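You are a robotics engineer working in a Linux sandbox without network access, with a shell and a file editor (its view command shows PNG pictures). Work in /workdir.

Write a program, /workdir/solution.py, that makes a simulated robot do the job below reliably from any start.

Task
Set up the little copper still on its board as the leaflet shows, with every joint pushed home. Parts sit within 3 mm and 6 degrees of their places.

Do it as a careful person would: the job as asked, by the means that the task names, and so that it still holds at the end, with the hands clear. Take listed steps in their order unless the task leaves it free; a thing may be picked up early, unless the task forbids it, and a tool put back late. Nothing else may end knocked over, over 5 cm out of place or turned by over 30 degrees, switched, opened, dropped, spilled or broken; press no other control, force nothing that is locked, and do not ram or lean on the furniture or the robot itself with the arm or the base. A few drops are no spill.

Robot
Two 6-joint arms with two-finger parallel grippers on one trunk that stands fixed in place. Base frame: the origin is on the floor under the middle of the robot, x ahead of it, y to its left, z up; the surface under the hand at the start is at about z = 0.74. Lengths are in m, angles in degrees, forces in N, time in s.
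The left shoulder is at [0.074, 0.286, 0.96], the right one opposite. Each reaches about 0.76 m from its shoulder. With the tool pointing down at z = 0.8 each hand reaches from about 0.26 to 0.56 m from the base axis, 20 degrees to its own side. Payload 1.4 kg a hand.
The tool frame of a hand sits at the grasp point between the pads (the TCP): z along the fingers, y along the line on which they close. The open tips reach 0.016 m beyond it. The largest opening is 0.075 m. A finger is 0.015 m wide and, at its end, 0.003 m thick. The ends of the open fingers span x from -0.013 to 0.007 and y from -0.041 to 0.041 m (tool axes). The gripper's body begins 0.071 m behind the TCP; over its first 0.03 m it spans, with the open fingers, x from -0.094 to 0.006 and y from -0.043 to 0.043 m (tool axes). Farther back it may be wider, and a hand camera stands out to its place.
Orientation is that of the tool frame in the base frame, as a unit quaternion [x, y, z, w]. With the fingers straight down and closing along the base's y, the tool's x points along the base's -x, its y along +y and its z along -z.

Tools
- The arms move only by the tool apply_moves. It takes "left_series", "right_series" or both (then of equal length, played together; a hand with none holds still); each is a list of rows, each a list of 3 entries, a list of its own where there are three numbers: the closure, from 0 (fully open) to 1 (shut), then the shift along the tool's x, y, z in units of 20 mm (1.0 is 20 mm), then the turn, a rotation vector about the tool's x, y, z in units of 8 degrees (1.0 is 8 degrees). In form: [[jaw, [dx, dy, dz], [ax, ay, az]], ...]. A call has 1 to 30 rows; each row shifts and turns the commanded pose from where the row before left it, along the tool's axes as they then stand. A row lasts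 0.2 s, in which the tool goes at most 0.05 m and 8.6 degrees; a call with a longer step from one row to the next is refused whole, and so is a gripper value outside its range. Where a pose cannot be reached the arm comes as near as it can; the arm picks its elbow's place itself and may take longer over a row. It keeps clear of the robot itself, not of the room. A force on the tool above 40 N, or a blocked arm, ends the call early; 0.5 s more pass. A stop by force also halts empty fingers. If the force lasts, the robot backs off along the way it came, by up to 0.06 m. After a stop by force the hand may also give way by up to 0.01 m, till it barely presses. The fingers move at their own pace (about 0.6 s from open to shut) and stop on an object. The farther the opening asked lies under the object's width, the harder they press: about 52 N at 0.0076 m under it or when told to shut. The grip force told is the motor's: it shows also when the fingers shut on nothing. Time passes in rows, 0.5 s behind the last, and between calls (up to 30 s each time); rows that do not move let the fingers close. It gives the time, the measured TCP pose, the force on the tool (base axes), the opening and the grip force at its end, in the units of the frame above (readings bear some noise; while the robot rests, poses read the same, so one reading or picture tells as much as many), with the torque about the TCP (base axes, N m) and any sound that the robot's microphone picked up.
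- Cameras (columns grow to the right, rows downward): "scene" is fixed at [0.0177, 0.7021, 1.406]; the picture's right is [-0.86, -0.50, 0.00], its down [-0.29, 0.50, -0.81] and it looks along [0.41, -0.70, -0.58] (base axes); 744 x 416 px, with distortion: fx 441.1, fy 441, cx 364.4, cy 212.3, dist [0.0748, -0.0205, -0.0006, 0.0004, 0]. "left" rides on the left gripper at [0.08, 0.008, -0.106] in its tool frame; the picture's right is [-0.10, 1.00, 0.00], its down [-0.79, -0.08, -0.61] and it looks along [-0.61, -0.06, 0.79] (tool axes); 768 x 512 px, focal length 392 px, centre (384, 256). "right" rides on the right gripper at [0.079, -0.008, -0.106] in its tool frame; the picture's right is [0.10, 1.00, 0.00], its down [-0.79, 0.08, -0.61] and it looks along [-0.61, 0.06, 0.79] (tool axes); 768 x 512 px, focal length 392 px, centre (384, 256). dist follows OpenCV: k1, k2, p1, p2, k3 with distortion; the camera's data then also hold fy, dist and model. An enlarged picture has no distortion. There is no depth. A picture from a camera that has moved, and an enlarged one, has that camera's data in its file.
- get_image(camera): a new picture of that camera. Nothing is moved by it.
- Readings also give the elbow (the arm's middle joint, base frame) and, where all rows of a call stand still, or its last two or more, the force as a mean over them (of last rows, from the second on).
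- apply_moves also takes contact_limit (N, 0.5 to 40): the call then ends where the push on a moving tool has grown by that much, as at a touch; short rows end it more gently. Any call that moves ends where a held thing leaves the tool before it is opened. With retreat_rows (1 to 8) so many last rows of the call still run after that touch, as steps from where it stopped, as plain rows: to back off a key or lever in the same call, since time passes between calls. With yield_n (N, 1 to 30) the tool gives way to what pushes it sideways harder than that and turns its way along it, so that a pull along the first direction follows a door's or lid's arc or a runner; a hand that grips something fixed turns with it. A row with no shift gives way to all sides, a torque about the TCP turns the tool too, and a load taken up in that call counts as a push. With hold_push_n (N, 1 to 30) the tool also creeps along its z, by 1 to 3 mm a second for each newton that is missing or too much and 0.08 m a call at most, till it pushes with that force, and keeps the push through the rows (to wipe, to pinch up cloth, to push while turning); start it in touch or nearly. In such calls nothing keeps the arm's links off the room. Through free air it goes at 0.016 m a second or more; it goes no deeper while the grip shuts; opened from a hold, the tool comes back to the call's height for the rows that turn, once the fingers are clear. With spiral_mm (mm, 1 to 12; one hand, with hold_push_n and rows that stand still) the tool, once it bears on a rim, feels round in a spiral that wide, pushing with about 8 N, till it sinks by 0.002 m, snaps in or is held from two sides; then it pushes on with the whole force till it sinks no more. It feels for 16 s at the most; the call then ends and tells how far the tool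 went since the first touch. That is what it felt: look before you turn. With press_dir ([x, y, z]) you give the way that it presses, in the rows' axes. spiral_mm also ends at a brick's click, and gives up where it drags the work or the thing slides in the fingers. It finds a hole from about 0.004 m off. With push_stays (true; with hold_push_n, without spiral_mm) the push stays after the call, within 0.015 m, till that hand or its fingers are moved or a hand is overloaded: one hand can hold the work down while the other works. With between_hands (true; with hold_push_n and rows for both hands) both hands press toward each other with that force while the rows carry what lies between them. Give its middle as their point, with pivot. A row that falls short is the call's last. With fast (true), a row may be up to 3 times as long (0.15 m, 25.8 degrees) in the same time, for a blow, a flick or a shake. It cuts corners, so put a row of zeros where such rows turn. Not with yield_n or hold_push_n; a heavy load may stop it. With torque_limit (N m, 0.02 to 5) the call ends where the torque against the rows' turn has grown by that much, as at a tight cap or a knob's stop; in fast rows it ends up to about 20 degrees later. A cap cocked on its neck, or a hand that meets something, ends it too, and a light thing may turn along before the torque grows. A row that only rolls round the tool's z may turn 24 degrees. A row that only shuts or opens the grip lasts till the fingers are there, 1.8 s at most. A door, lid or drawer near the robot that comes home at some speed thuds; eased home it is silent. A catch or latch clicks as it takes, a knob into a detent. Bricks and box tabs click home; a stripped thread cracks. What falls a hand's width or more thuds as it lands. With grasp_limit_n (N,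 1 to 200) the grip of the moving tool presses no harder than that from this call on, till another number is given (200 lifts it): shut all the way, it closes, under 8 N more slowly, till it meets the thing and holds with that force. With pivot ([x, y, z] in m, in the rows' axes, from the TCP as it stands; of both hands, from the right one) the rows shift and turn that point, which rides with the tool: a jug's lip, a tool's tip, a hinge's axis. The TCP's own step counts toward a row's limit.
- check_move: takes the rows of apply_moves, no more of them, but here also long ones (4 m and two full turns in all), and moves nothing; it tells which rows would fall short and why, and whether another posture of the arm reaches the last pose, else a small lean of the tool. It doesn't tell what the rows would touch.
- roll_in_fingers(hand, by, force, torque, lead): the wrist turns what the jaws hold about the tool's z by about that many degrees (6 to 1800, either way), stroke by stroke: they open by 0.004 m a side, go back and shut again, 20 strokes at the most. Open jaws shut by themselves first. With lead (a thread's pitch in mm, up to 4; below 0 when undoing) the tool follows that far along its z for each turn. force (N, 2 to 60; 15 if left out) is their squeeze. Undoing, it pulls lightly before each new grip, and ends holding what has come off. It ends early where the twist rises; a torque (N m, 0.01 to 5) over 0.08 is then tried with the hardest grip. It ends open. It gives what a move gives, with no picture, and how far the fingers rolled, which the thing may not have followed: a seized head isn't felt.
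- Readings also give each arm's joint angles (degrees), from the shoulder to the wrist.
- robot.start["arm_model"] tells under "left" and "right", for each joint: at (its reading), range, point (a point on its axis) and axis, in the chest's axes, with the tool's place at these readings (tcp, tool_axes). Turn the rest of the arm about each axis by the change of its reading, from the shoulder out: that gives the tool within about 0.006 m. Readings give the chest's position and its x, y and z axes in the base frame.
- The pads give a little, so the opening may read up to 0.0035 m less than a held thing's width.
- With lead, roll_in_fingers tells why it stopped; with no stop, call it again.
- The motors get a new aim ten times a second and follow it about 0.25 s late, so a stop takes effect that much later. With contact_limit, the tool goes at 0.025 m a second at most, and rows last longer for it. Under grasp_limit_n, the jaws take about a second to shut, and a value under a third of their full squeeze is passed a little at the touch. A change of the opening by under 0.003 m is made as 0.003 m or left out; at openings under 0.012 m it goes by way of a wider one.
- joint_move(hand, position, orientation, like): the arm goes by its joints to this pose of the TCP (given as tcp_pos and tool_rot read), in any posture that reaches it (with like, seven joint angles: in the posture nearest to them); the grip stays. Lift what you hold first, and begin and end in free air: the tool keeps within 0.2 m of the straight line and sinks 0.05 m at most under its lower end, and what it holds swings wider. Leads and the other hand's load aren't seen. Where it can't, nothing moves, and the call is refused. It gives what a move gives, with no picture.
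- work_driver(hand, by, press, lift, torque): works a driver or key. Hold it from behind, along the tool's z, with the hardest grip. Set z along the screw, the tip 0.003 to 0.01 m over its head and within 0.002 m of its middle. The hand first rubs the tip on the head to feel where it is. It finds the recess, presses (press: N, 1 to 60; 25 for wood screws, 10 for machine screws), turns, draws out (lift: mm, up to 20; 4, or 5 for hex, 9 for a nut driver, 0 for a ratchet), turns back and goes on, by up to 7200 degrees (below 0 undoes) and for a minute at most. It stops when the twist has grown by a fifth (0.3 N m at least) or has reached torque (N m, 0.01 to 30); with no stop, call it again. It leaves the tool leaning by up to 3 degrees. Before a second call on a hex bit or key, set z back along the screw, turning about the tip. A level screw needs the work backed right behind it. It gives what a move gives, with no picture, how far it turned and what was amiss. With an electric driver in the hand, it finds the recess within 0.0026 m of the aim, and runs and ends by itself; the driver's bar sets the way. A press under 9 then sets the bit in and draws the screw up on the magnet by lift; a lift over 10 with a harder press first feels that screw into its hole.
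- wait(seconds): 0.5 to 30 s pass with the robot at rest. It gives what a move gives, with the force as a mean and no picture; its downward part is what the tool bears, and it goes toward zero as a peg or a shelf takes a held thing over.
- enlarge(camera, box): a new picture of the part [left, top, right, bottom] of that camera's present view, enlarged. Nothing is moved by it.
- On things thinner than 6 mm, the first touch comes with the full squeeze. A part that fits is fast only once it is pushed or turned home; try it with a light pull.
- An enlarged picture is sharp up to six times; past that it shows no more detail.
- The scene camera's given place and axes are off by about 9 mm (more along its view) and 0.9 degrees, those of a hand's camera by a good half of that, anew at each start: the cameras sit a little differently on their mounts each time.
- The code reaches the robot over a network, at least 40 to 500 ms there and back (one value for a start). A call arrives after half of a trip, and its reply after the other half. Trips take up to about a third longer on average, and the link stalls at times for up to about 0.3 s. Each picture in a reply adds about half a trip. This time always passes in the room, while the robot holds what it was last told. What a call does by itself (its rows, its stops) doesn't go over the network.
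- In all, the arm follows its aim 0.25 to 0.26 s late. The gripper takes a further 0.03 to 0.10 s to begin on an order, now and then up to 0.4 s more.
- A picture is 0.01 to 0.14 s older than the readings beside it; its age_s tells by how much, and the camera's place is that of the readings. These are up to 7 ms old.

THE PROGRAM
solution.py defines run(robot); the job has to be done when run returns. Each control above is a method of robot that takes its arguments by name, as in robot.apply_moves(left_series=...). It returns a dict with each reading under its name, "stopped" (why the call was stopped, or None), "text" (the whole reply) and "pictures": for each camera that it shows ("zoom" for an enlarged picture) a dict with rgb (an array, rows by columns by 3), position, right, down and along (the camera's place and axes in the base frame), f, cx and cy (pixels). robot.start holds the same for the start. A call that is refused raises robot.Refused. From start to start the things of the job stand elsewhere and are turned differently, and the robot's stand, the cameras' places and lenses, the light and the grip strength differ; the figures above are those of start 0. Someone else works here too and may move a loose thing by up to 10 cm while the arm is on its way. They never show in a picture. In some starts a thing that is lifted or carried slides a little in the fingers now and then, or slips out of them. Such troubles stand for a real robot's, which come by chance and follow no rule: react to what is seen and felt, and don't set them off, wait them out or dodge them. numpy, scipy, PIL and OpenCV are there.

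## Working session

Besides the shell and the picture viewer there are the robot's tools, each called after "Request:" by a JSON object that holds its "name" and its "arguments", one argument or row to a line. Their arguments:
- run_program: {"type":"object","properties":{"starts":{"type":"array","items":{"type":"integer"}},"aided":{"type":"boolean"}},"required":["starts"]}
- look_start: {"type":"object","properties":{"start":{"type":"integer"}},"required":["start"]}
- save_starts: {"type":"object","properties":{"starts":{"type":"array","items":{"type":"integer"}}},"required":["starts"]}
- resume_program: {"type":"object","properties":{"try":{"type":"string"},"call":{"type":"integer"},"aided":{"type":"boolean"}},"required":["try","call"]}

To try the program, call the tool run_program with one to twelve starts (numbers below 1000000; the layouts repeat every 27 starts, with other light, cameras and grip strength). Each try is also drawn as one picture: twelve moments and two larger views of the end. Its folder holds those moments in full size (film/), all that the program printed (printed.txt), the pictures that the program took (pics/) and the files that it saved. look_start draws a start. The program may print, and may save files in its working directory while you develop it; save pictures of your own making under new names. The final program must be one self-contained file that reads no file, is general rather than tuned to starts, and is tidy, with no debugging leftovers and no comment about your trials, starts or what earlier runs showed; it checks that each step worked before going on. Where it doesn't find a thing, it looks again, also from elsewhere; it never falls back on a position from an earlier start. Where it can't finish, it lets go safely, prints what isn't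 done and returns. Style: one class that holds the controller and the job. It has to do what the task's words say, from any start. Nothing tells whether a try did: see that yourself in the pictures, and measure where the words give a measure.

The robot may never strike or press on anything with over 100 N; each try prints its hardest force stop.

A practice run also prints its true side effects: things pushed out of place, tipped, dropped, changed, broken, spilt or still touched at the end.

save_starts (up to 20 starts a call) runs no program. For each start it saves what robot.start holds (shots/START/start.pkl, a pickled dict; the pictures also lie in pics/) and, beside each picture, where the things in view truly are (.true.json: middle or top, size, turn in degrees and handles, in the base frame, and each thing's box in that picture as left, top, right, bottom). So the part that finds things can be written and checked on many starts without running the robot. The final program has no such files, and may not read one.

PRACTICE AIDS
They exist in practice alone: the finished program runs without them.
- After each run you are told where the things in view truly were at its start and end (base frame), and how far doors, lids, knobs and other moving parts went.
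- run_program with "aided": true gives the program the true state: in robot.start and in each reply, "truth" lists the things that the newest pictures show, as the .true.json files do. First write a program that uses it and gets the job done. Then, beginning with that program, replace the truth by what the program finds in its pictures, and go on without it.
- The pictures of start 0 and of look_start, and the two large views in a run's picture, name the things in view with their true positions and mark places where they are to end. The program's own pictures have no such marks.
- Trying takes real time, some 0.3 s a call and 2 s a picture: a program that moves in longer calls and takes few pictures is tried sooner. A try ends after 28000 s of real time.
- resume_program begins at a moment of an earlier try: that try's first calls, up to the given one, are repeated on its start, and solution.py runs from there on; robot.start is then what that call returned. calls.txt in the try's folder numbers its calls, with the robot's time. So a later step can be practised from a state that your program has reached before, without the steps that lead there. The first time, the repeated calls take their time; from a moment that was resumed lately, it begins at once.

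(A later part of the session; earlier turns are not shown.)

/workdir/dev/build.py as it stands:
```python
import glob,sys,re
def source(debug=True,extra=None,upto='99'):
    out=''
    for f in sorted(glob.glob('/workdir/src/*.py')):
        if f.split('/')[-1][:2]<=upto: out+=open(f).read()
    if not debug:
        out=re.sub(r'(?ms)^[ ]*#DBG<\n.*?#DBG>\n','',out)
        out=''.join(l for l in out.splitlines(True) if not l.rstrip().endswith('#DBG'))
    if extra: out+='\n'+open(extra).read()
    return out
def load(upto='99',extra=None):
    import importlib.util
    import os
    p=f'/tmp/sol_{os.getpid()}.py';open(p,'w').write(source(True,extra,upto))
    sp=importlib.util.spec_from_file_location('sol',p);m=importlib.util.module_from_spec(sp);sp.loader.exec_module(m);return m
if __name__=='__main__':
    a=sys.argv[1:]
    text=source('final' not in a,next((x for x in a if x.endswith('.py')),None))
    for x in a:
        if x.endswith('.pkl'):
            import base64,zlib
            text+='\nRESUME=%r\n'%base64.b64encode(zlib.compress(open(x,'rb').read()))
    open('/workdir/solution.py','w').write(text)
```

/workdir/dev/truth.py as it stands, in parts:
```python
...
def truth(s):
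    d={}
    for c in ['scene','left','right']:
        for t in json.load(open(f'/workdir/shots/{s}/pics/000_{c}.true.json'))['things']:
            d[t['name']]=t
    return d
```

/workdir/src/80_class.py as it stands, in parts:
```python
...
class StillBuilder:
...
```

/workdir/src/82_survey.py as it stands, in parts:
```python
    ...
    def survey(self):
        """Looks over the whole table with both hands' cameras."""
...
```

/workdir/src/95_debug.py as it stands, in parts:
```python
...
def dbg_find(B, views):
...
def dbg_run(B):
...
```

View /workdir/start0/pics/000_scene.png

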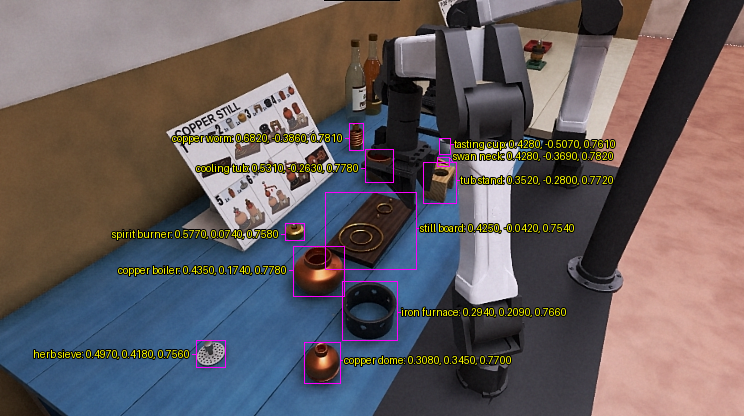

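```bash
cd /workdir; ls runs/012_start15 | head -80 | tr '\n' ' '; echo; ls runs/012_start15/pics | wc -l; du -sh runs; df -h /workdir | tail -1; cat dev/truth.py; grep -E "=====|plan|gripped|touch|released|end;" runs/012_start15/log.txt | cut -c1-220
```

```text
calls.txt film film.png log.txt look001.jpg look002.jpg look003.jpg look004.jpg look005.jpg look006.jpg look007.jpg look008.jpg look009.jpg look010.jpg look011.jpg look012.jpg look013.jpg look014.jpg look015.jpg look016.jpg look017.jpg look018.jpg look019.jpg look020.jpg look021.jpg look022.jpg look023.jpg look024.jpg look025.jpg look026.jpg look027.jpg look028.jpg look029.jpg look030.jpg look031.jpg look032.jpg look033.jpg look034.jpg look035.jpg look036.jpg look037.jpg look038.jpg look039.jpg look040.jpg look041.jpg look042.jpg look043.jpg look044.jpg look045.jpg look046.jpg look047.jpg look048.jpg look049.jpg look050.jpg look051.jpg look052.jpg look053.jpg look054.jpg look055.jpg look056.jpg look057.jpg look058.jpg look059.jpg look060.jpg look061.jpg look062.jpg look063.jpg look064.jpg look065.jpg look066.jpg look067.jpg look068.jpg look069.jpg look070.jpg look071.jpg look072.jpg look073.jpg look074.jpg look075.jpg look076.jpg 
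656
1019M	runs
/dev/vda        252G  2.5G   79G   4% /
import json
def truth(s):
    d={}
    for c in ['scene','left','right']:
        for t in json.load(open(f'/workdir/shots/{s}/pics/000_{c}.true.json'))['things']:
            d[t['name']]=t
    return d
[50 84s] ===== cup (resume at call 50)
[50 84s] plan cup right seat cost 0.03 grasp [ 0.  0. 36.] w 40 tilt 20 q [ 10.   8. 147.   4.  91.   2.] -> [32. 47. 79. 33. 90.  2.] goal [ 0.48 -0.04  0.76]
[62 107s] gripped cup width 38.2 of 40.5 [0.1  0.06 0.42 3.42 1.32 0.03]
[95 145s] touch True off [ 0.    0.38 -0.14] [-0.02  0.01 -0.18] [2.6 1.8 2. ]
[105 149s] released off [ 0.17  0.67 -1.38] [ 0.03 -0.24  0.01] TRUE(105) cup rel [65. -0.] z [18. 60.] tilt 0 yaw -79.0 est [64.34  0.08] lean 0.3
[105 149s] ===== burner (resume at call 105)
[105 149s] plan burner left seat cost 0.95 grasp [ 0.  0. 14.] w 44 tilt 0 q [-19.  65.  52.  61.  89.  -0.] -> [ 27.  63.  52.  63.  90. -13.] goal [0.48 0.09 0.76]
[118 176s] gripped burner width 42.8 of 44.0 [ 0.14  0.16 -0.56 -0.21 -1.11 -4.84]
[144 211s] touch True off [-0.49  0.55  7.24] [-0.   -0.01  0.03] [ 1.1 -1.  -1.8]
[154 215s] released off [-0.66 -0.03 -0.45] [ 0.09 -0.07 -0.01] TRUE(154) burner rel [-65.  -1.] z [18. 53.] tilt 0 yaw -83.0 est [-64.94  -0.68] lean 0.2
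[154 215s] ===== stand (resume at call 154)
[154 215s] plan stand right seat cost 0.37 grasp [ 0.  0. 58.] w 58 tilt 20 q [ 59.  53.  66.  41.  81. -24.] -> [ 30.  50.  67.  51.  72. -59.] goal [ 0.47 -0.04  0.76]
[164 235s] gripped stand width 57.5 of 58.0 [ 0.32  0.12 -0.75  1.58  2.85 -3.11]
[191 273s] touch True off [-0.04 -0.09  6.54] [ 0.01  0.06 -0.14] [ 1.5  1.3 -0.9]
[201 277s] released off [-0.32 -0.14 -0.45] [ 0.14 -0.06 -0.02] TRUE(201) stand rel [65. -0.] z [18. 82.] tilt 0 yaw -90.0 est [65.22 -0.35] lean 0.1
[201 277s] ===== furnace (resume at call 201)
[201 277s] plan furnace left seat cost 0.01 grasp [ 0.  47.5 47. ] w 7 tilt 10 q [-10.  26. 116.  26.  89.  -3.] -> [20. 48. 73. 48. 89.  0.] goal [0.48 0.09 0.76]
[214 300s] gripped furnace width 7.3 of 7.0 [ 0.55 -0.21 -0.42 -0.96 -1.17 -0.56]
[240 339s] touch True off [ 0.37  0.9  -0.5 ] [ 0.03 -0.33 -0.18] [ 1.9 -0.5  0.9]
[250 344s] released off [ 0.05  0.46 -0.44] [-0.1  -0.03 -0.09] TRUE(250) furnace rel [-65.   0.] z [18. 70.] tilt 0 yaw -37.0 est [-65.5    0.03] lean 0.1
[250 344s] ===== tub (resume at call 250)
[250 344s] plan tub right seat cost 0.22 grasp [ 0.  36.5 72.5] w 5 tilt 40 q [19. 50. 74. 14. 93.  4.] -> [ 27.  24. 101.  13.  88.  -2.] goal [ 0.48 -0.04  0.81]
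[264 367s] gripped tub width 5.5 of 5.0 [ 0.39  0.21 -0.15  0.45 -0.88  3.1 ]
[306 411s] touch True off [-0.5  -0.16 -0.45] [0.27 0.02 0.2 ] [-1.1  0.4  1.3]
[316 415s] released off [ 0.5  -0.58 -0.39] [ 0.08  0.02 -0.09] TRUE(316) tub rel [66. -0.] z [ 74. 151.] tilt 0 yaw -175.0 est [65.67  0.41] lean 0.2
[316 415s] ===== boiler (resume at call 316)
[316 415s] plan boiler left seat cost 0.17 grasp [ 0.  0. 70.] w 56 tilt 10 q [ 8. 59. 50. 59. 89. -2.] -> [26. 45. 62. 61. 89. -4.] goal [0.48 0.1  0.8 ]
[329 438s] gripped boiler width 54.8 of 56.0 [ 1.46 -0.42  2.52 -0.46 -7.99 -7.52]
[361 474s] touch True off [-0.83 -0.21  7.44] [ 0.06 -0.01  0.16] [-0.6  0.7 -4. ]
[371 478s] released off [-0.12 -0.96 -1.7 ] [-0.13  0.03  0.46] TRUE(371) boiler rel [-64.   0.] z [ 60. 136.] tilt 0 yaw 161.0 est [-64.78  -0.18] lean 0.3
[371 478s] ===== worm (resume at call 371)
[371 478s] plan worm right seat cost 0.17 grasp [ 0.  0. 75.] w 21 tilt 30 q [ -6.  24. 115.  10.  92.   4.] -> [32. 31. 83. 35. 91.  2.] goal [ 0.48 -0.04  0.83]
[384 500s] gripped worm width 20.3 of 21.0 [-0.07  0.22 -0.6   0.23  2.98 -2.11]
[407 536s] touch True off [-0.66 -0.51  0.13] [-0.    0.07  0.13] [-0.8 -0.1  0.9]
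[448 562s] released off [0.27 0.18 0.45] [ 0.03 -0.06  0.14] TRUE(448) worm rel [64.  1.] z [ 86. 168.] tilt 0 yaw 79.0 est [65.16  0.79] lean 0.0
[448 562s] ===== sieve (resume at call 448)
[448 562s] plan sieve left seat cost 0.02 grasp [ 0.  0. 25.] w 14 tilt 10 q [-27.  31. 114.  24.  90.   2.] -> [26. 45. 60. 63. 89. -3.] goal [0.48 0.09 0.86]
[460 584s] gripped sieve width 13.0 of 14.0 [-0.29  0.89 -0.51  2.38  2.55 -1.72]
[487 619s] touch True off [-0.27  0.4  16.31] [-0.04  0.11  0.  ] [ 0.1  0.4 -0.9]
[497 623s] released off [0.46 0.06 0.55] [-0.04  0.02 -0.08] TRUE(497) sieve rel [-65.   0.] z [121. 153.] tilt 0 yaw 131.0 est [-64.55  -0.07] lean 0.2
[497 623s] ===== dome (resume at call 497)
[497 623s] plan dome left seat cost 0.48 grasp [ 0.  0. 55.] w 21 tilt 20 q [-28.  53.  67.  39.  91.   2.] -> [26. 32. 72. 54. 88. -3.] goal [0.48 0.09 0.87]
[513 649s] gripped dome width 20.0 of 21.0 [-0.49 -0.98  0.99 -0.21  0.61 -4.12]
[539 683s] touch True off [-0.24  0.45 -0.23] [-0.02 -0.03  0.11] [-3.9  1.5 -1.2]
[580 709s] released off [-0.15 -0.61 -0.27] [ 0.14 -0.13  0.18] TRUE(580) dome rel [-64.   0.] z [128. 189.] tilt 0 yaw -62.0 est [-63.87  -0.18] lean 0.2
[580 709s] ===== neck (resume at call 580)
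[580 709s] plan neck right seat cost 0.80 grasp [ 0.  0. 46.] w 12 tilt 50 q [  5.  22. 142. -35.  87.  -3.] -> [ 28.  39.  68.  43.  47. -52.] goal [0.48 0.03 0.9 ]
[592 732s] gripped neck width 11.0 of 12.0 [ 0.56 -0.09  0.17 -1.67 -5.48  2.6 ]
[624 768s] touch True off [-0.21 -0.41 11.4 ] [-0.15  0.23  0.15] [-2.2 -0.6 -1.3]
[665 795s] released off [-0.28 -0.09  0.22] [-0.04 -0.04 -0.15] TRUE(665) neck rel [0. 1.] z [156. 229.] tilt 0 yaw -90.0 est [0.1  0.21] lean 0.1
[665 795s] ===== thermometer (resume at call 665)
[665 795s] plan thermometer left seat cost 0.17 grasp [ 0.   0.  18.5] w 30 tilt 30 q [ 51.  37. 111.   1.  87.  -4.] -> [28. 25. 75. 48. 89. -1.] goal [0.48 0.07 0.96]
[680 819s] gripped thermometer width 28.5 of 30.0 [ 0.54  0.18 -0.74  3.19 -0.11  3.43]
[723 864s] touch True off [ 0.48  0.17 11.61] [-0.06 -0.11  0.2 ] [ 1.4 -1.8  0. ]
[764 890s] released off [-0.09 -0.17 -0.03] [-0.1   0.42 -0.12] TRUE(764) thermometer rel [-43.   1.] z [216. 240.] tilt 0 yaw -108.0 est [-42.45   0.08] lean 0.2
[766 900s] end; real 691 s, cpu 73 s
```

```bash
cd /workdir; grep -h "heard" runs/*/log.txt | sed 's/.*heard/heard/' | cut -c1-80 | sort | uniq -c; grep -E "PUSH|unload|seen|touch" runs/012_start15/log.txt | cut -c1-260 | tail -60; ls runs/012_start15/film; ls pics | head -30
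```

```text
      2 heard: thud
[436 556s] unload [-5.29 -2.8  12.58] [ 4.2  1.5 -2.9]
[437 557s] unload [-1.54 -0.58  2.82] [ 3.7  2.2 -1.1]
[438 558s] unload [-1.09 -0.42  0.4 ] [ 3.3  2.1 -0.8]
[442 558s] seen off [0.27 0.27 0.27] [-0.19  0.68  0.14]
[487 619s] touch True off [-0.27  0.4  16.31] [-0.04  0.11  0.  ] [ 0.1  0.4 -0.9]
[491 619s] seen off [-0.69  0.37 16.56] [-0.8   0.34 -0.01]
[539 683s] touch True off [-0.24  0.45 -0.23] [-0.02 -0.03  0.11] [-3.9  1.5 -1.2]
[543 683s] seen off [-0.16  0.39 -0.3 ] [ 0.08 -0.18  0.11]
[545 686s] PUSH 0 cmd-read [-0.3 -0.4 -2.1] [-0.11  0.03 -0.02] moved [ 0.3  0.4 -0.4] [ 0.11 -0.03  0.02] F [-1.61  0.67  2.85] M [0.05 0.09 0.  ] TRUE(545) dome rel [-64.  -1.] z [128. 189.] tilt 0 yaw -61.0 est [-65.54  -0.16] lean 0.3
[547 687s] PUSH 1 cmd-read [-0.2 -0.8 -4. ] [ 0.08  0.21 -0.12] moved [ 0.2  0.8 -1. ] [-0.08 -0.21  0.12] F [ 2.11 -1.41  8.24] M [0.08 0.26 0.02] TRUE(547) dome rel [-64.  -1.] z [128. 189.] tilt 0 yaw -61.0 est [-65.85  -0.14] lean 0.5
[549 688s] PUSH 2 cmd-read [-0.2 -0.8 -6.1] [0.2  0.32 0.03] moved [ 0.2  0.8 -1.4] [-0.2  -0.32 -0.03] F [ 1.16 -0.71  9.44] M [0.11 0.29 0.02] TRUE(549) dome rel [-64.  -1.] z [128. 189.] tilt 0 yaw -61.0 est [-65.75  -0.1 ] lean 0.6
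[551 690s] PUSH 3 cmd-read [-0.2 -0.3 -8.1] [ 0.27  0.53 -0.09] moved [ 0.2  0.3 -1.9] [-0.27 -0.53  0.09] F [-0.78  0.6  12.4 ] M [ 0.04  0.23 -0.01] TRUE(551) dome rel [-64.  -1.] z [128. 189.] tilt 0 yaw -61.0 est [-65.22   0.03] lean 0.8
[553 692s] PUSH 4 cmd-read [ -0.2  -0.1 -10. ] [ 0.44  0.72 -0.08] moved [ 0.2  0.1 -2.5] [-0.44 -0.72  0.08] F [-1.95  1.19 14.4 ] M [-0.02  0.17  0.04] TRUE(553) dome rel [-64.  -1.] z [128. 189.] tilt 0 yaw -61.0 est [-64.91   0.13] lean 1.1
[555 693s] PUSH 5 cmd-read [ -0.2   0.  -12. ] [ 0.47  0.85 -0.06] moved [ 0.2  0.  -3. ] [-0.47 -0.85  0.06] F [-3.47  1.62 17.05] M [0.03 0.14 0.02] TRUE(555) dome rel [-64.  -1.] z [128. 189.] tilt 0 yaw -61.0 est [-64.79   0.2 ] lean 1.2
[557 694s] PUSH 6 cmd-read [ -0.5  -0.1 -13.8] [ 0.47  0.85 -0.06] moved [ 0.5  0.1 -3.7] [-0.47 -0.85  0.06] F [-2.59  1.28 22.21] M [ 0.04  0.23 -0.01] TRUE(557) dome rel [-64.  -1.] z [128. 189.] tilt 0 yaw -61.0 est [-64.89   0.49] lean 1.2
[559 696s] PUSH 7 cmd-read [ -0.2   0.3 -16. ] [ 0.66  1.15 -0.06] moved [ 0.2 -0.3 -4. ] [-0.66 -1.15  0.06] F [-3.4   1.89 24.13] M [0.04 0.3  0.01] TRUE(559) dome rel [-64.  -1.] z [128. 189.] tilt 0 yaw -62.0 est [-64.37   0.36] lean 1.6
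[561 697s] PUSH 8 cmd-read [  0.6   0.3 -17.1] [ 0.64  1.04 -0.05] moved [-0.6 -0.3 -5.4] [-0.64 -1.04  0.05] F [-4.2   2.28 25.93] M [ 0.08  0.24 -0.01] TRUE(561) dome rel [-64.  -1.] z [128. 189.] tilt 0 yaw -62.0 est [-64.41  -0.5 ] lean 1.5
[563 699s] PUSH 9 cmd-read [  0.7  -0.7 -17.4] [ 0.64  1.04 -0.05] moved [-0.7  0.7 -7.6] [-0.64 -1.04  0.05] F [-4.21  2.15 26.49] M [0.09 0.31 0.02] TRUE(563) dome rel [-64.  -1.] z [128. 189.] tilt 0 yaw -62.0 est [-65.41  -0.63] lean 1.5
[565 700s] PUSH 10 cmd-read [  1.5   0.1 -17.2] [ 0.64  1.04 -0.05] moved [ -1.5  -0.1 -10.3] [-0.64 -1.04  0.05] F [-4.14  2.5  26.82] M [0.1  0.24 0.03] TRUE(565) dome rel [-64.   0.] z [128. 189.] tilt 0 yaw -62.0 est [-64.64  -1.43] lean 1.5
[567 702s] PUSH 11 cmd-read [  1.4  -0.3 -19. ] [ 0.64  1.04 -0.05] moved [ -1.4   0.3 -11. ] [-0.64 -1.04  0.05] F [-4.27  2.15 28.13] M [0.09 0.3  0.01] TRUE(567) dome rel [-64.   0.] z [128. 189.] tilt 0 yaw -62.0 est [-65.04  -1.34] lean 1.5
[568 703s] unload [-4.79  1.97 10.84] [-0.1 -1.3 -2.3]
[569 704s] unload [-2.92  1.7   0.21] [-0.2 -2.  -0.7]
[570 705s] unload [ 2.54 -0.5   1.68] [-0.4 -2.4  0.4]
[574 705s] seen off [-0.7  -1.72  0.04] [ 0.32 -0.36 -0.2 ]
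[624 768s] touch True off [-0.21 -0.41 11.4 ] [-0.15  0.23  0.15] [-2.2 -0.6 -1.3]
[628 768s] seen off [-0.29 -0.53 11.26] [-0.17  0.9  -0.09]
[630 771s] PUSH 0 cmd-read [ 0.4 -0.6 -1.1] [0. 0. 0.] moved [-0.4  0.6 -1.4] [0. 0. 0.] F [-0.13 -0.03  0.05] M [0.01 0.03 0.  ] TRUE(630) neck rel [ 1. -0.] z [166. 239.] tilt 2 yaw -88.0 est [0.45 0.16] lean 0.9
[632 772s] PUSH 1 cmd-read [-0.8 -1.3 -0.8] [-0.08  0.14 -0.11] moved [ 0.8  1.3 -4.2] [ 0.08 -0.14  0.11] F [-1.95 -1.27 -0.55] M [0.01 0.01 0.01] TRUE(632) neck rel [0. 1.] z [163. 237.] tilt 1 yaw -88.0 est [-0.22  1.38] lean 0.8
[634 774s] PUSH 2 cmd-read [-0.2 -1.2  0. ] [-0.    0.15  0.07] moved [ 0.2  1.2 -7.5] [ 0.   -0.15 -0.07] F [2.64 0.64 0.24] M [ 0.01  0.04 -0.02] TRUE(634) neck rel [0. 1.] z [159. 233.] tilt 1 yaw -89.0 est [-0.05  0.81] lean 0.8
[636 775s] PUSH 3 cmd-read [-0.2 -1.4 -0.6] [-0.    0.22 -0.08] moved [ 0.2  1.4 -9.4] [ 0.   -0.22  0.08] F [2.02 0.31 0.09] M [0.03 0.05 0.02] TRUE(636) neck rel [0. 1.] z [157. 231.] tilt 1 yaw -89.0 est [-0.21  0.82] lean 0.7
[638 777s] PUSH 4 cmd-read [-0.6 -0.9 -1.1] [ 0.07  0.29 -0.04] moved [  0.6   0.9 -11.4] [-0.07 -0.29  0.04] F [1.12 0.21 2.02] M [-0.16  0.01 -0.02] TRUE(638) neck rel [0. 1.] z [156. 229.] tilt 1 yaw -89.0 est [0.34 1.24] lean 0.6
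[640 778s] PUSH 5 cmd-read [-0.6 -2.  -2.9] [-0.47  0.47 -0.04] moved [  0.6   2.  -12.1] [ 0.47 -0.47  0.04] F [3.23 0.12 5.41] M [-0.2  -0.03 -0.02] TRUE(640) neck rel [0. 1.] z [156. 229.] tilt 1 yaw -89.0 est [-0.84  1.23] lean 0.5
[642 780s] PUSH 6 cmd-read [-0.9 -2.3 -5. ] [-0.69  0.54  0.  ] moved [  0.9   2.3 -12.5] [ 0.69 -0.54 -0.  ] F [ 0.97 -1.18  6.29] M [-0.25 -0.04 -0.02] TRUE(642) neck rel [0. 1.] z [156. 229.] tilt 1 yaw -89.0 est [-1.17  1.54] lean 0.7
[644 781s] PUSH 7 cmd-read [-0.9 -2.9 -7.1] [-1.09  0.72  0.  ] moved [  0.9   2.9 -12.9] [ 1.09 -0.72 -0.  ] F [-0.11 -1.78  7.06] M [-0.23 -0.08 -0.07] TRUE(644) neck rel [-1.  2.] z [156. 229.] tilt 1 yaw -89.0 est [-1.81  1.54] lean 1.0
[646 782s] PUSH 8 cmd-read [-0.9 -3.4 -9.2] [-1.46  0.78 -0.14] moved [  0.9   3.4 -13.3] [ 1.46 -0.78  0.14] F [ 1.02 -2.45  9.3 ] M [-0.27 -0.02 -0.07] TRUE(646) neck rel [-1.  2.] z [156. 229.] tilt 1 yaw -89.0 est [-2.35  1.51] lean 1.3
[648 784s] PUSH 9 cmd-read [ -1.1  -3.5 -11.4] [-1.53  0.71 -0.17] moved [  1.1   3.5 -13.6] [ 1.53 -0.71  0.17] F [-1.71 -3.29 10.21] M [-0.28 -0.02 -0.05] TRUE(648) neck rel [-1.  2.] z [156. 229.] tilt 1 yaw -89.0 est [-2.45  1.69] lean 1.4
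[650 786s] PUSH 10 cmd-read [ -1.3  -4.5 -13.3] [-1.93  0.67 -0.1 ] moved [  1.3   4.5 -14.2] [ 1.93 -0.67  0.1 ] F [-1.14 -4.32 11.84] M [-0.28 -0.02 -0.06] TRUE(650) neck rel [-2.  2.] z [156. 229.] tilt 1 yaw -88.0 est [-3.52  1.85] lean 1.8
[652 787s] PUSH 11 cmd-read [ -2.1  -5.6 -15.5] [-2.77  0.84 -0.27] moved [  2.1   5.6 -14.5] [ 2.77 -0.84  0.27] F [-0.4  -5.14 13.88] M [-0.3   0.03 -0.06] TRUE(652) neck rel [-3.  3.] z [156. 230.] tilt 1 yaw -88.0 est [-4.73  2.59] lean 2.6
[653 788s] unload [ 2.19 -1.53  4.03] [  2.2   6.6 -11.5]
[654 789s] unload [-2.25 -2.65  0.71] [  2.2   7.1 -11. ]
[655 791s] unload [-3.3  -2.66 -0.69] [  2.2   7.4 -10.7]
[659 791s] seen off [0.05 4.35 0.51] [-0.44  0.97  0.52]
[723 864s] touch True off [ 0.48  0.17 11.61] [-0.06 -0.11  0.2 ] [ 1.4 -1.8  0. ]
[727 864s] seen off [ 0.17  0.2  11.62] [-0.18  0.21  0.21]
[729 866s] PUSH 0 cmd-read [ 0.1  0.8 -1.3] [ 0.11 -0.03  0.03] moved [-0.1 -0.8 -1.2] [-0.11  0.03 -0.03] F [ 1.17 -0.66  0.76] M [ 0.03  0.05 -0.01] TRUE(729) thermometer rel [-44.   1.] z [226. 251.] tilt 1 yaw -109.0 est [-42.44   0.35] lean 0.4
[731 868s] PUSH 1 cmd-read [-0.1  0.1 -1. ] [ 0.02 -0.04 -0.13] moved [ 0.1 -0.1 -4. ] [-0.02  0.04  0.13] F [ 2.24 -1.03  0.5 ] M [-0.03  0.01  0.  ] TRUE(731) thermometer rel [-44.   1.] z [223. 248.] tilt 1 yaw -109.0 est [-43.18   0.56] lean 0.3
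[733 869s] PUSH 2 cmd-read [ 0.3  0.2 -1.2] [ 0.02 -0.04 -0.13] moved [-0.3 -0.2 -6.3] [-0.02  0.04  0.13] F [ 2.26 -0.86  0.67] M [ 0.06  0.01 -0.04] TRUE(733) thermometer rel [-44.   1.] z [221. 245.] tilt 1 yaw -109.0 est [-43.12   0.16] lean 0.3
[735 870s] PUSH 3 cmd-read [ 0.4 -0.1 -0.5] [ 0.02 -0.04 -0.13] moved [-0.4  0.1 -9.5] [-0.02  0.04  0.13] F [ 2.23 -1.    0.69] M [-0.01  0.03  0.  ] TRUE(735) thermometer rel [-44.   0.] z [218. 242.] tilt 1 yaw -109.0 est [-43.46   0.08] lean 0.3
[737 872s] PUSH 4 cmd-read [-0.6 -0.1 -1.3] [ 0.16  0.07 -0.08] moved [  0.6   0.1 -11.2] [-0.16 -0.07  0.08] F [ 3.07 -1.87  2.98] M [0.03 0.04 0.03] TRUE(737) thermometer rel [-44.   1.] z [216. 240.] tilt 1 yaw -109.0 est [-43.43   1.1 ] lean 0.3
[739 873s] PUSH 5 cmd-read [-0.7  0.3 -3.4] [ 0.28  0.53 -0.09] moved [  0.7  -0.3 -11.6] [-0.28 -0.53  0.09] F [ 2.4  -1.56  4.19] M [0.05 0.06 0.  ] TRUE(739) thermometer rel [-44.   2.] z [216. 240.] tilt 0 yaw -109.0 est [-43.01   1.28] lean 0.4
[741 875s] PUSH 6 cmd-read [-1.   0.6 -5.3] [ 0.31  0.64 -0.1 ] moved [  1.   -0.6 -12.2] [-0.31 -0.64  0.1 ] F [ 1.21 -0.29  7.26] M [0.06 0.09 0.  ] TRUE(741) thermometer rel [-44.   2.] z [216. 240.] tilt 0 yaw -109.0 est [-42.71   1.61] lean 0.5
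[743 876s] PUSH 7 cmd-read [-1.5  0.4 -7.3] [ 0.37  0.88 -0.08] moved [  1.5  -0.4 -12.7] [-0.37 -0.88  0.08] F [-1.16  0.61  8.08] M [ 0.04  0.09 -0.02] TRUE(743) thermometer rel [-44.   3.] z [216. 240.] tilt 0 yaw -109.0 est [-42.9    2.15] lean 0.8
[745 878s] PUSH 8 cmd-read [-1.4  0.6 -9.2] [ 0.57  1.21 -0.05] moved [  1.4  -0.6 -13.3] [-0.57 -1.21  0.05] F [-0.82  0.65 11.31] M [0.06 0.15 0.03] TRUE(745) thermometer rel [-44.   3.] z [216. 240.] tilt 1 yaw -109.0 est [-42.66   2.11] lean 1.1
[747 879s] PUSH 9 cmd-read [ -1.9   0.3 -11.1] [ 0.76  1.38 -0.14] moved [  1.9  -0.3 -13.9] [-0.76 -1.38  0.14] F [-2.22  0.88 14.22] M [0.05 0.16 0.01] TRUE(747) thermometer rel [-44.   3.] z [216. 240.] tilt 1 yaw -108.0 est [-42.93   2.65] lean 1.4
[749 881s] PUSH 10 cmd-read [ -3.    1.1 -13.1] [ 0.84  1.74 -0.14] moved [  3.   -1.1 -14.4] [-0.84 -1.74  0.14] F [-2.71  1.7  16.3 ] M [ 0.03  0.2  -0.03] TRUE(749) thermometer rel [-43.   4.] z [216. 240.] tilt 1 yaw -108.0 est [-42.12   3.82] lean 1.7
[751 882s] PUSH 11 cmd-read [ -5.6   1.9 -15.3] [ 1.24  2.38 -0.07] moved [  5.6  -1.9 -14.7] [-1.24 -2.38  0.07] F [-3.73  2.39 17.16] M [-0.01  0.19  0.  ] TRUE(751) thermometer rel [-43.   7.] z [215. 241.] tilt 3 yaw -108.0 est [-41.2    6.53] lean 2.5
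[752 883s] unload [-2.08  1.51  0.39] [  5.4  -1.7 -12. ]
[753 884s] unload [-3.18  2.03 -1.57] [  5.8  -1.8 -10.2]
[754 886s] unload [-2.08  0.82 -1.35] [ 6.  -1.6 -8.3]
[758 886s] seen off [ 1.47 -0.05  3.13] [1.66 2.18 0.44]
00_0s.png
01_42s.png
02_70s.png
03_109s.png
04_159s.png
05_223s.png
06_285s.png
07_399s.png
08_550s.png
09_718s.png
10_802s.png
11_900s.png
gal0.png
gal11.png
gal16.png
gal5.png
layouts.png
leaf.png
scenes0.png
scenes1.png
tmp.png
tmp2.png
```

View /workdir/runs/012_start15/film.png

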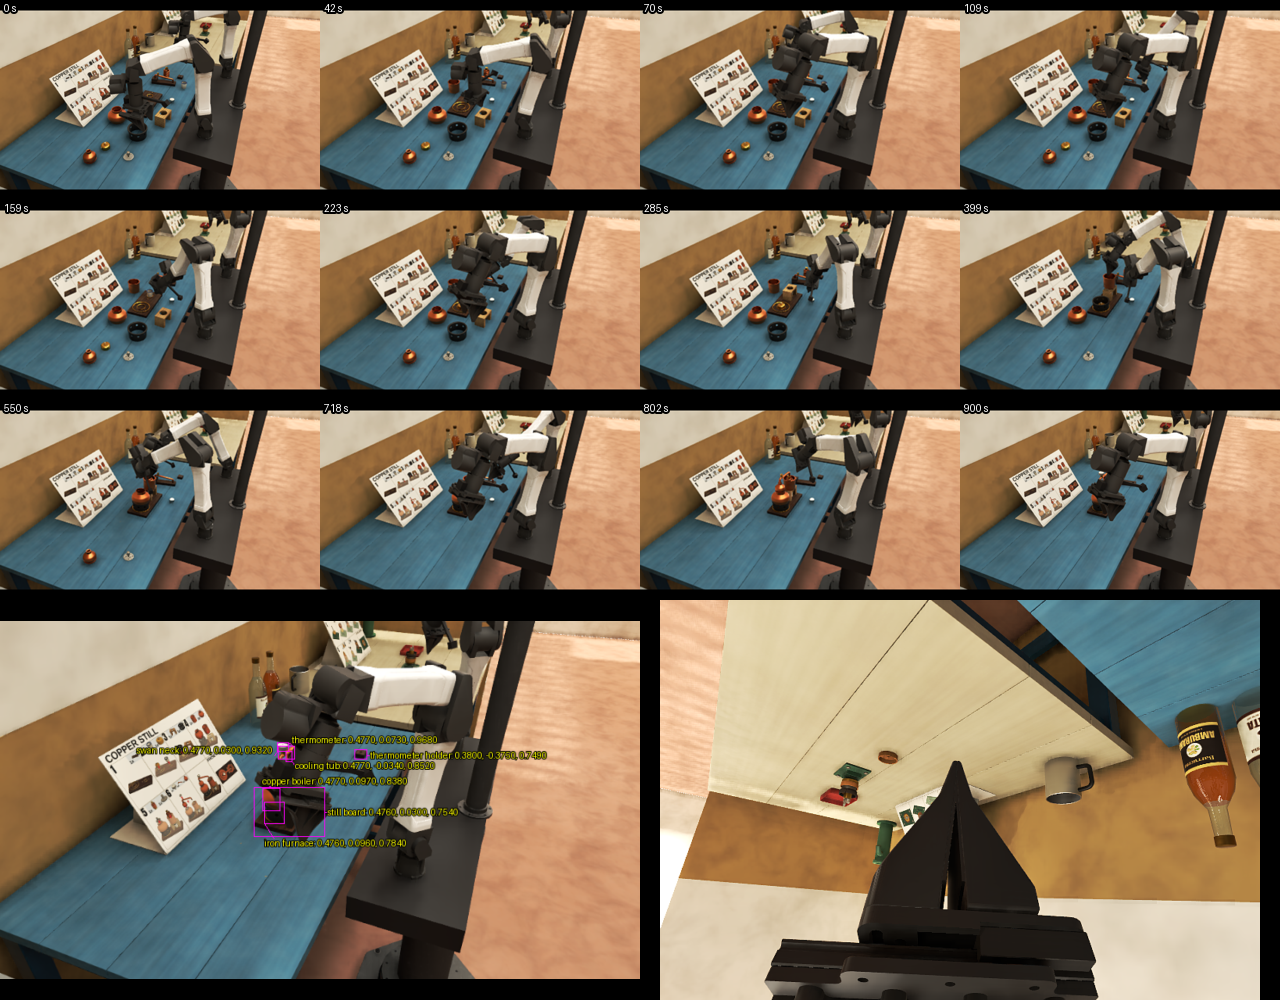

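View /workdir/pics/leaf.png

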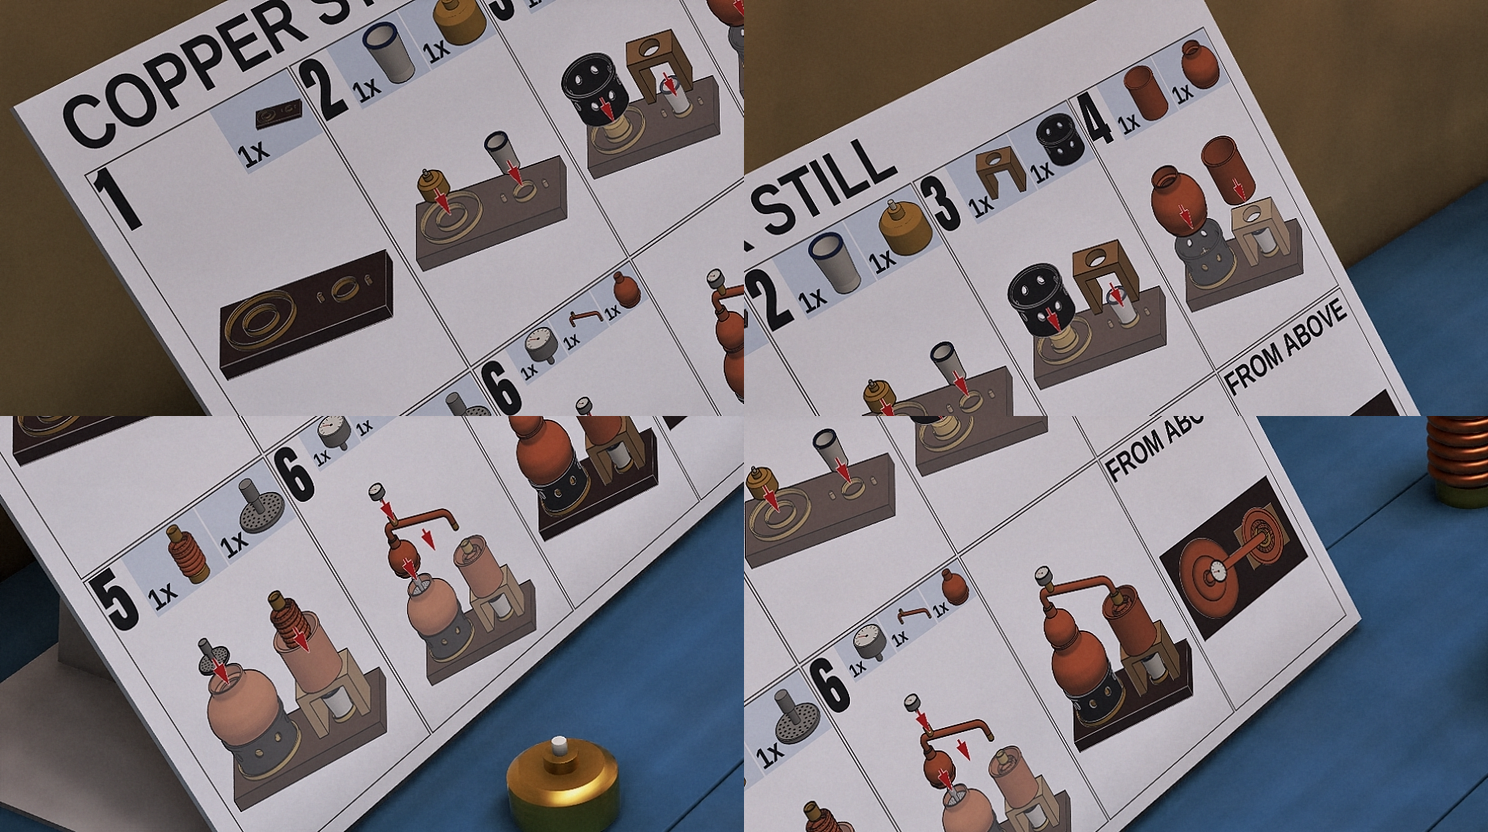

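View /workdir/runs/012_start15/survey.jpg

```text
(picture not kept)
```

```bash
cd /workdir; cat > dev/r_survey.py <<'E'
def run(robot):
    B = StillBuilder(robot)
    B.work = lambda: dbg_find(B, B.survey())
    dbg_run(B)
E
python3 dev/build.py dev/r_survey.py; cd dev; python3 - <<'E'
from truth import truth
for s in range(20):
    t=truth(s)
    a,b=t.get('thermometer'),t.get('thermometer holder')
    print(s,a and (a['centre'],a['foot_top_z'],a['tilt']),b and b['centre'], t['still board']['centre'],t['still board']['yaw'])
E
```

```text
0 ([0.274, -0.452, 0.752], [0.74, 0.764], 0) [0.33, -0.475, 0.749] [0.425, -0.042, 0.754] -87.0
1 ([0.548, -0.539, 0.752], [0.74, 0.764], 0) [0.33, -0.475, 0.749] [0.342, -0.17, 0.754] -160.0
2 ([0.206, -0.407, 0.752], [0.74, 0.764], 0) [0.28, -0.475, 0.749] [0.429, -0.044, 0.754] 26.0
3 ([0.338, -0.316, 0.752], [0.74, 0.764], 0) [0.38, -0.475, 0.749] [0.456, -0.073, 0.754] -95.0
4 ([0.276, -0.44, 0.752], [0.74, 0.764], 0) [0.38, -0.475, 0.749] [0.417, -0.097, 0.754] 95.0
5 ([0.205, -0.197, 0.752], [0.74, 0.764], 0) [0.28, -0.425, 0.749] [0.43, -0.038, 0.754] -75.0
6 ([0.741, -0.068, 0.752], [0.74, 0.764], 0) [0.38, -0.275, 0.749] [0.397, 0.16, 0.754] -172.0
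7 ([0.194, -0.479, 0.752], [0.74, 0.764], 0) [0.28, -0.475, 0.749] [0.344, -0.04, 0.754] -95.0
8 ([0.362, -0.095, 0.752], [0.74, 0.764], 0) [0.28, -0.425, 0.749] [0.336, 0.055, 0.754] 167.0
9 ([0.397, -0.446, 0.752], [0.74, 0.764], 0) [0.33, -0.425, 0.749] [0.471, 0.024, 0.754] 93.0
10 ([0.395, -0.583, 0.752], [0.74, 0.764], 0) [0.33, -0.525, 0.749] [0.337, -0.113, 0.754] 72.0
11 ([0.265, -0.333, 0.752], [0.74, 0.764], 0) [0.33, -0.525, 0.749] [0.361, -0.036, 0.754] 83.0
12 ([0.318, -0.02, 0.752], [0.74, 0.764], 0) [0.38, -0.375, 0.749] [0.518, -0.049, 0.754] 1.0
13 ([0.391, -0.164, 0.752], [0.74, 0.764], 0) [0.38, -0.375, 0.749] [0.411, 0.003, 0.754] -152.0
14 ([0.472, -0.376, 0.752], [0.74, 0.764], 0) [0.28, -0.525, 0.749] [0.38, -0.13, 0.754] -89.0
15 ([0.333, -0.052, 0.752], [0.74, 0.764], 0) [0.38, -0.375, 0.749] [0.475, 0.03, 0.754] -90.0
16 ([0.505, -0.344, 0.752], [0.74, 0.764], 0) [0.43, -0.425, 0.749] [0.475, -0.034, 0.754] -8.0
17 ([0.172, -0.502, 0.752], [0.74, 0.764], 0) [0.28, -0.575, 0.749] [0.471, -0.004, 0.754] 79.0
18 ([0.532, -0.531, 0.752], [0.74, 0.764], 0) [0.33, -0.475, 0.749] [0.427, -0.093, 0.754] -92.0
19 ([0.359, -0.252, 0.752], [0.74, 0.764], 0) [0.33, -0.475, 0.749] [0.398, -0.066, 0.754] 43.0
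```

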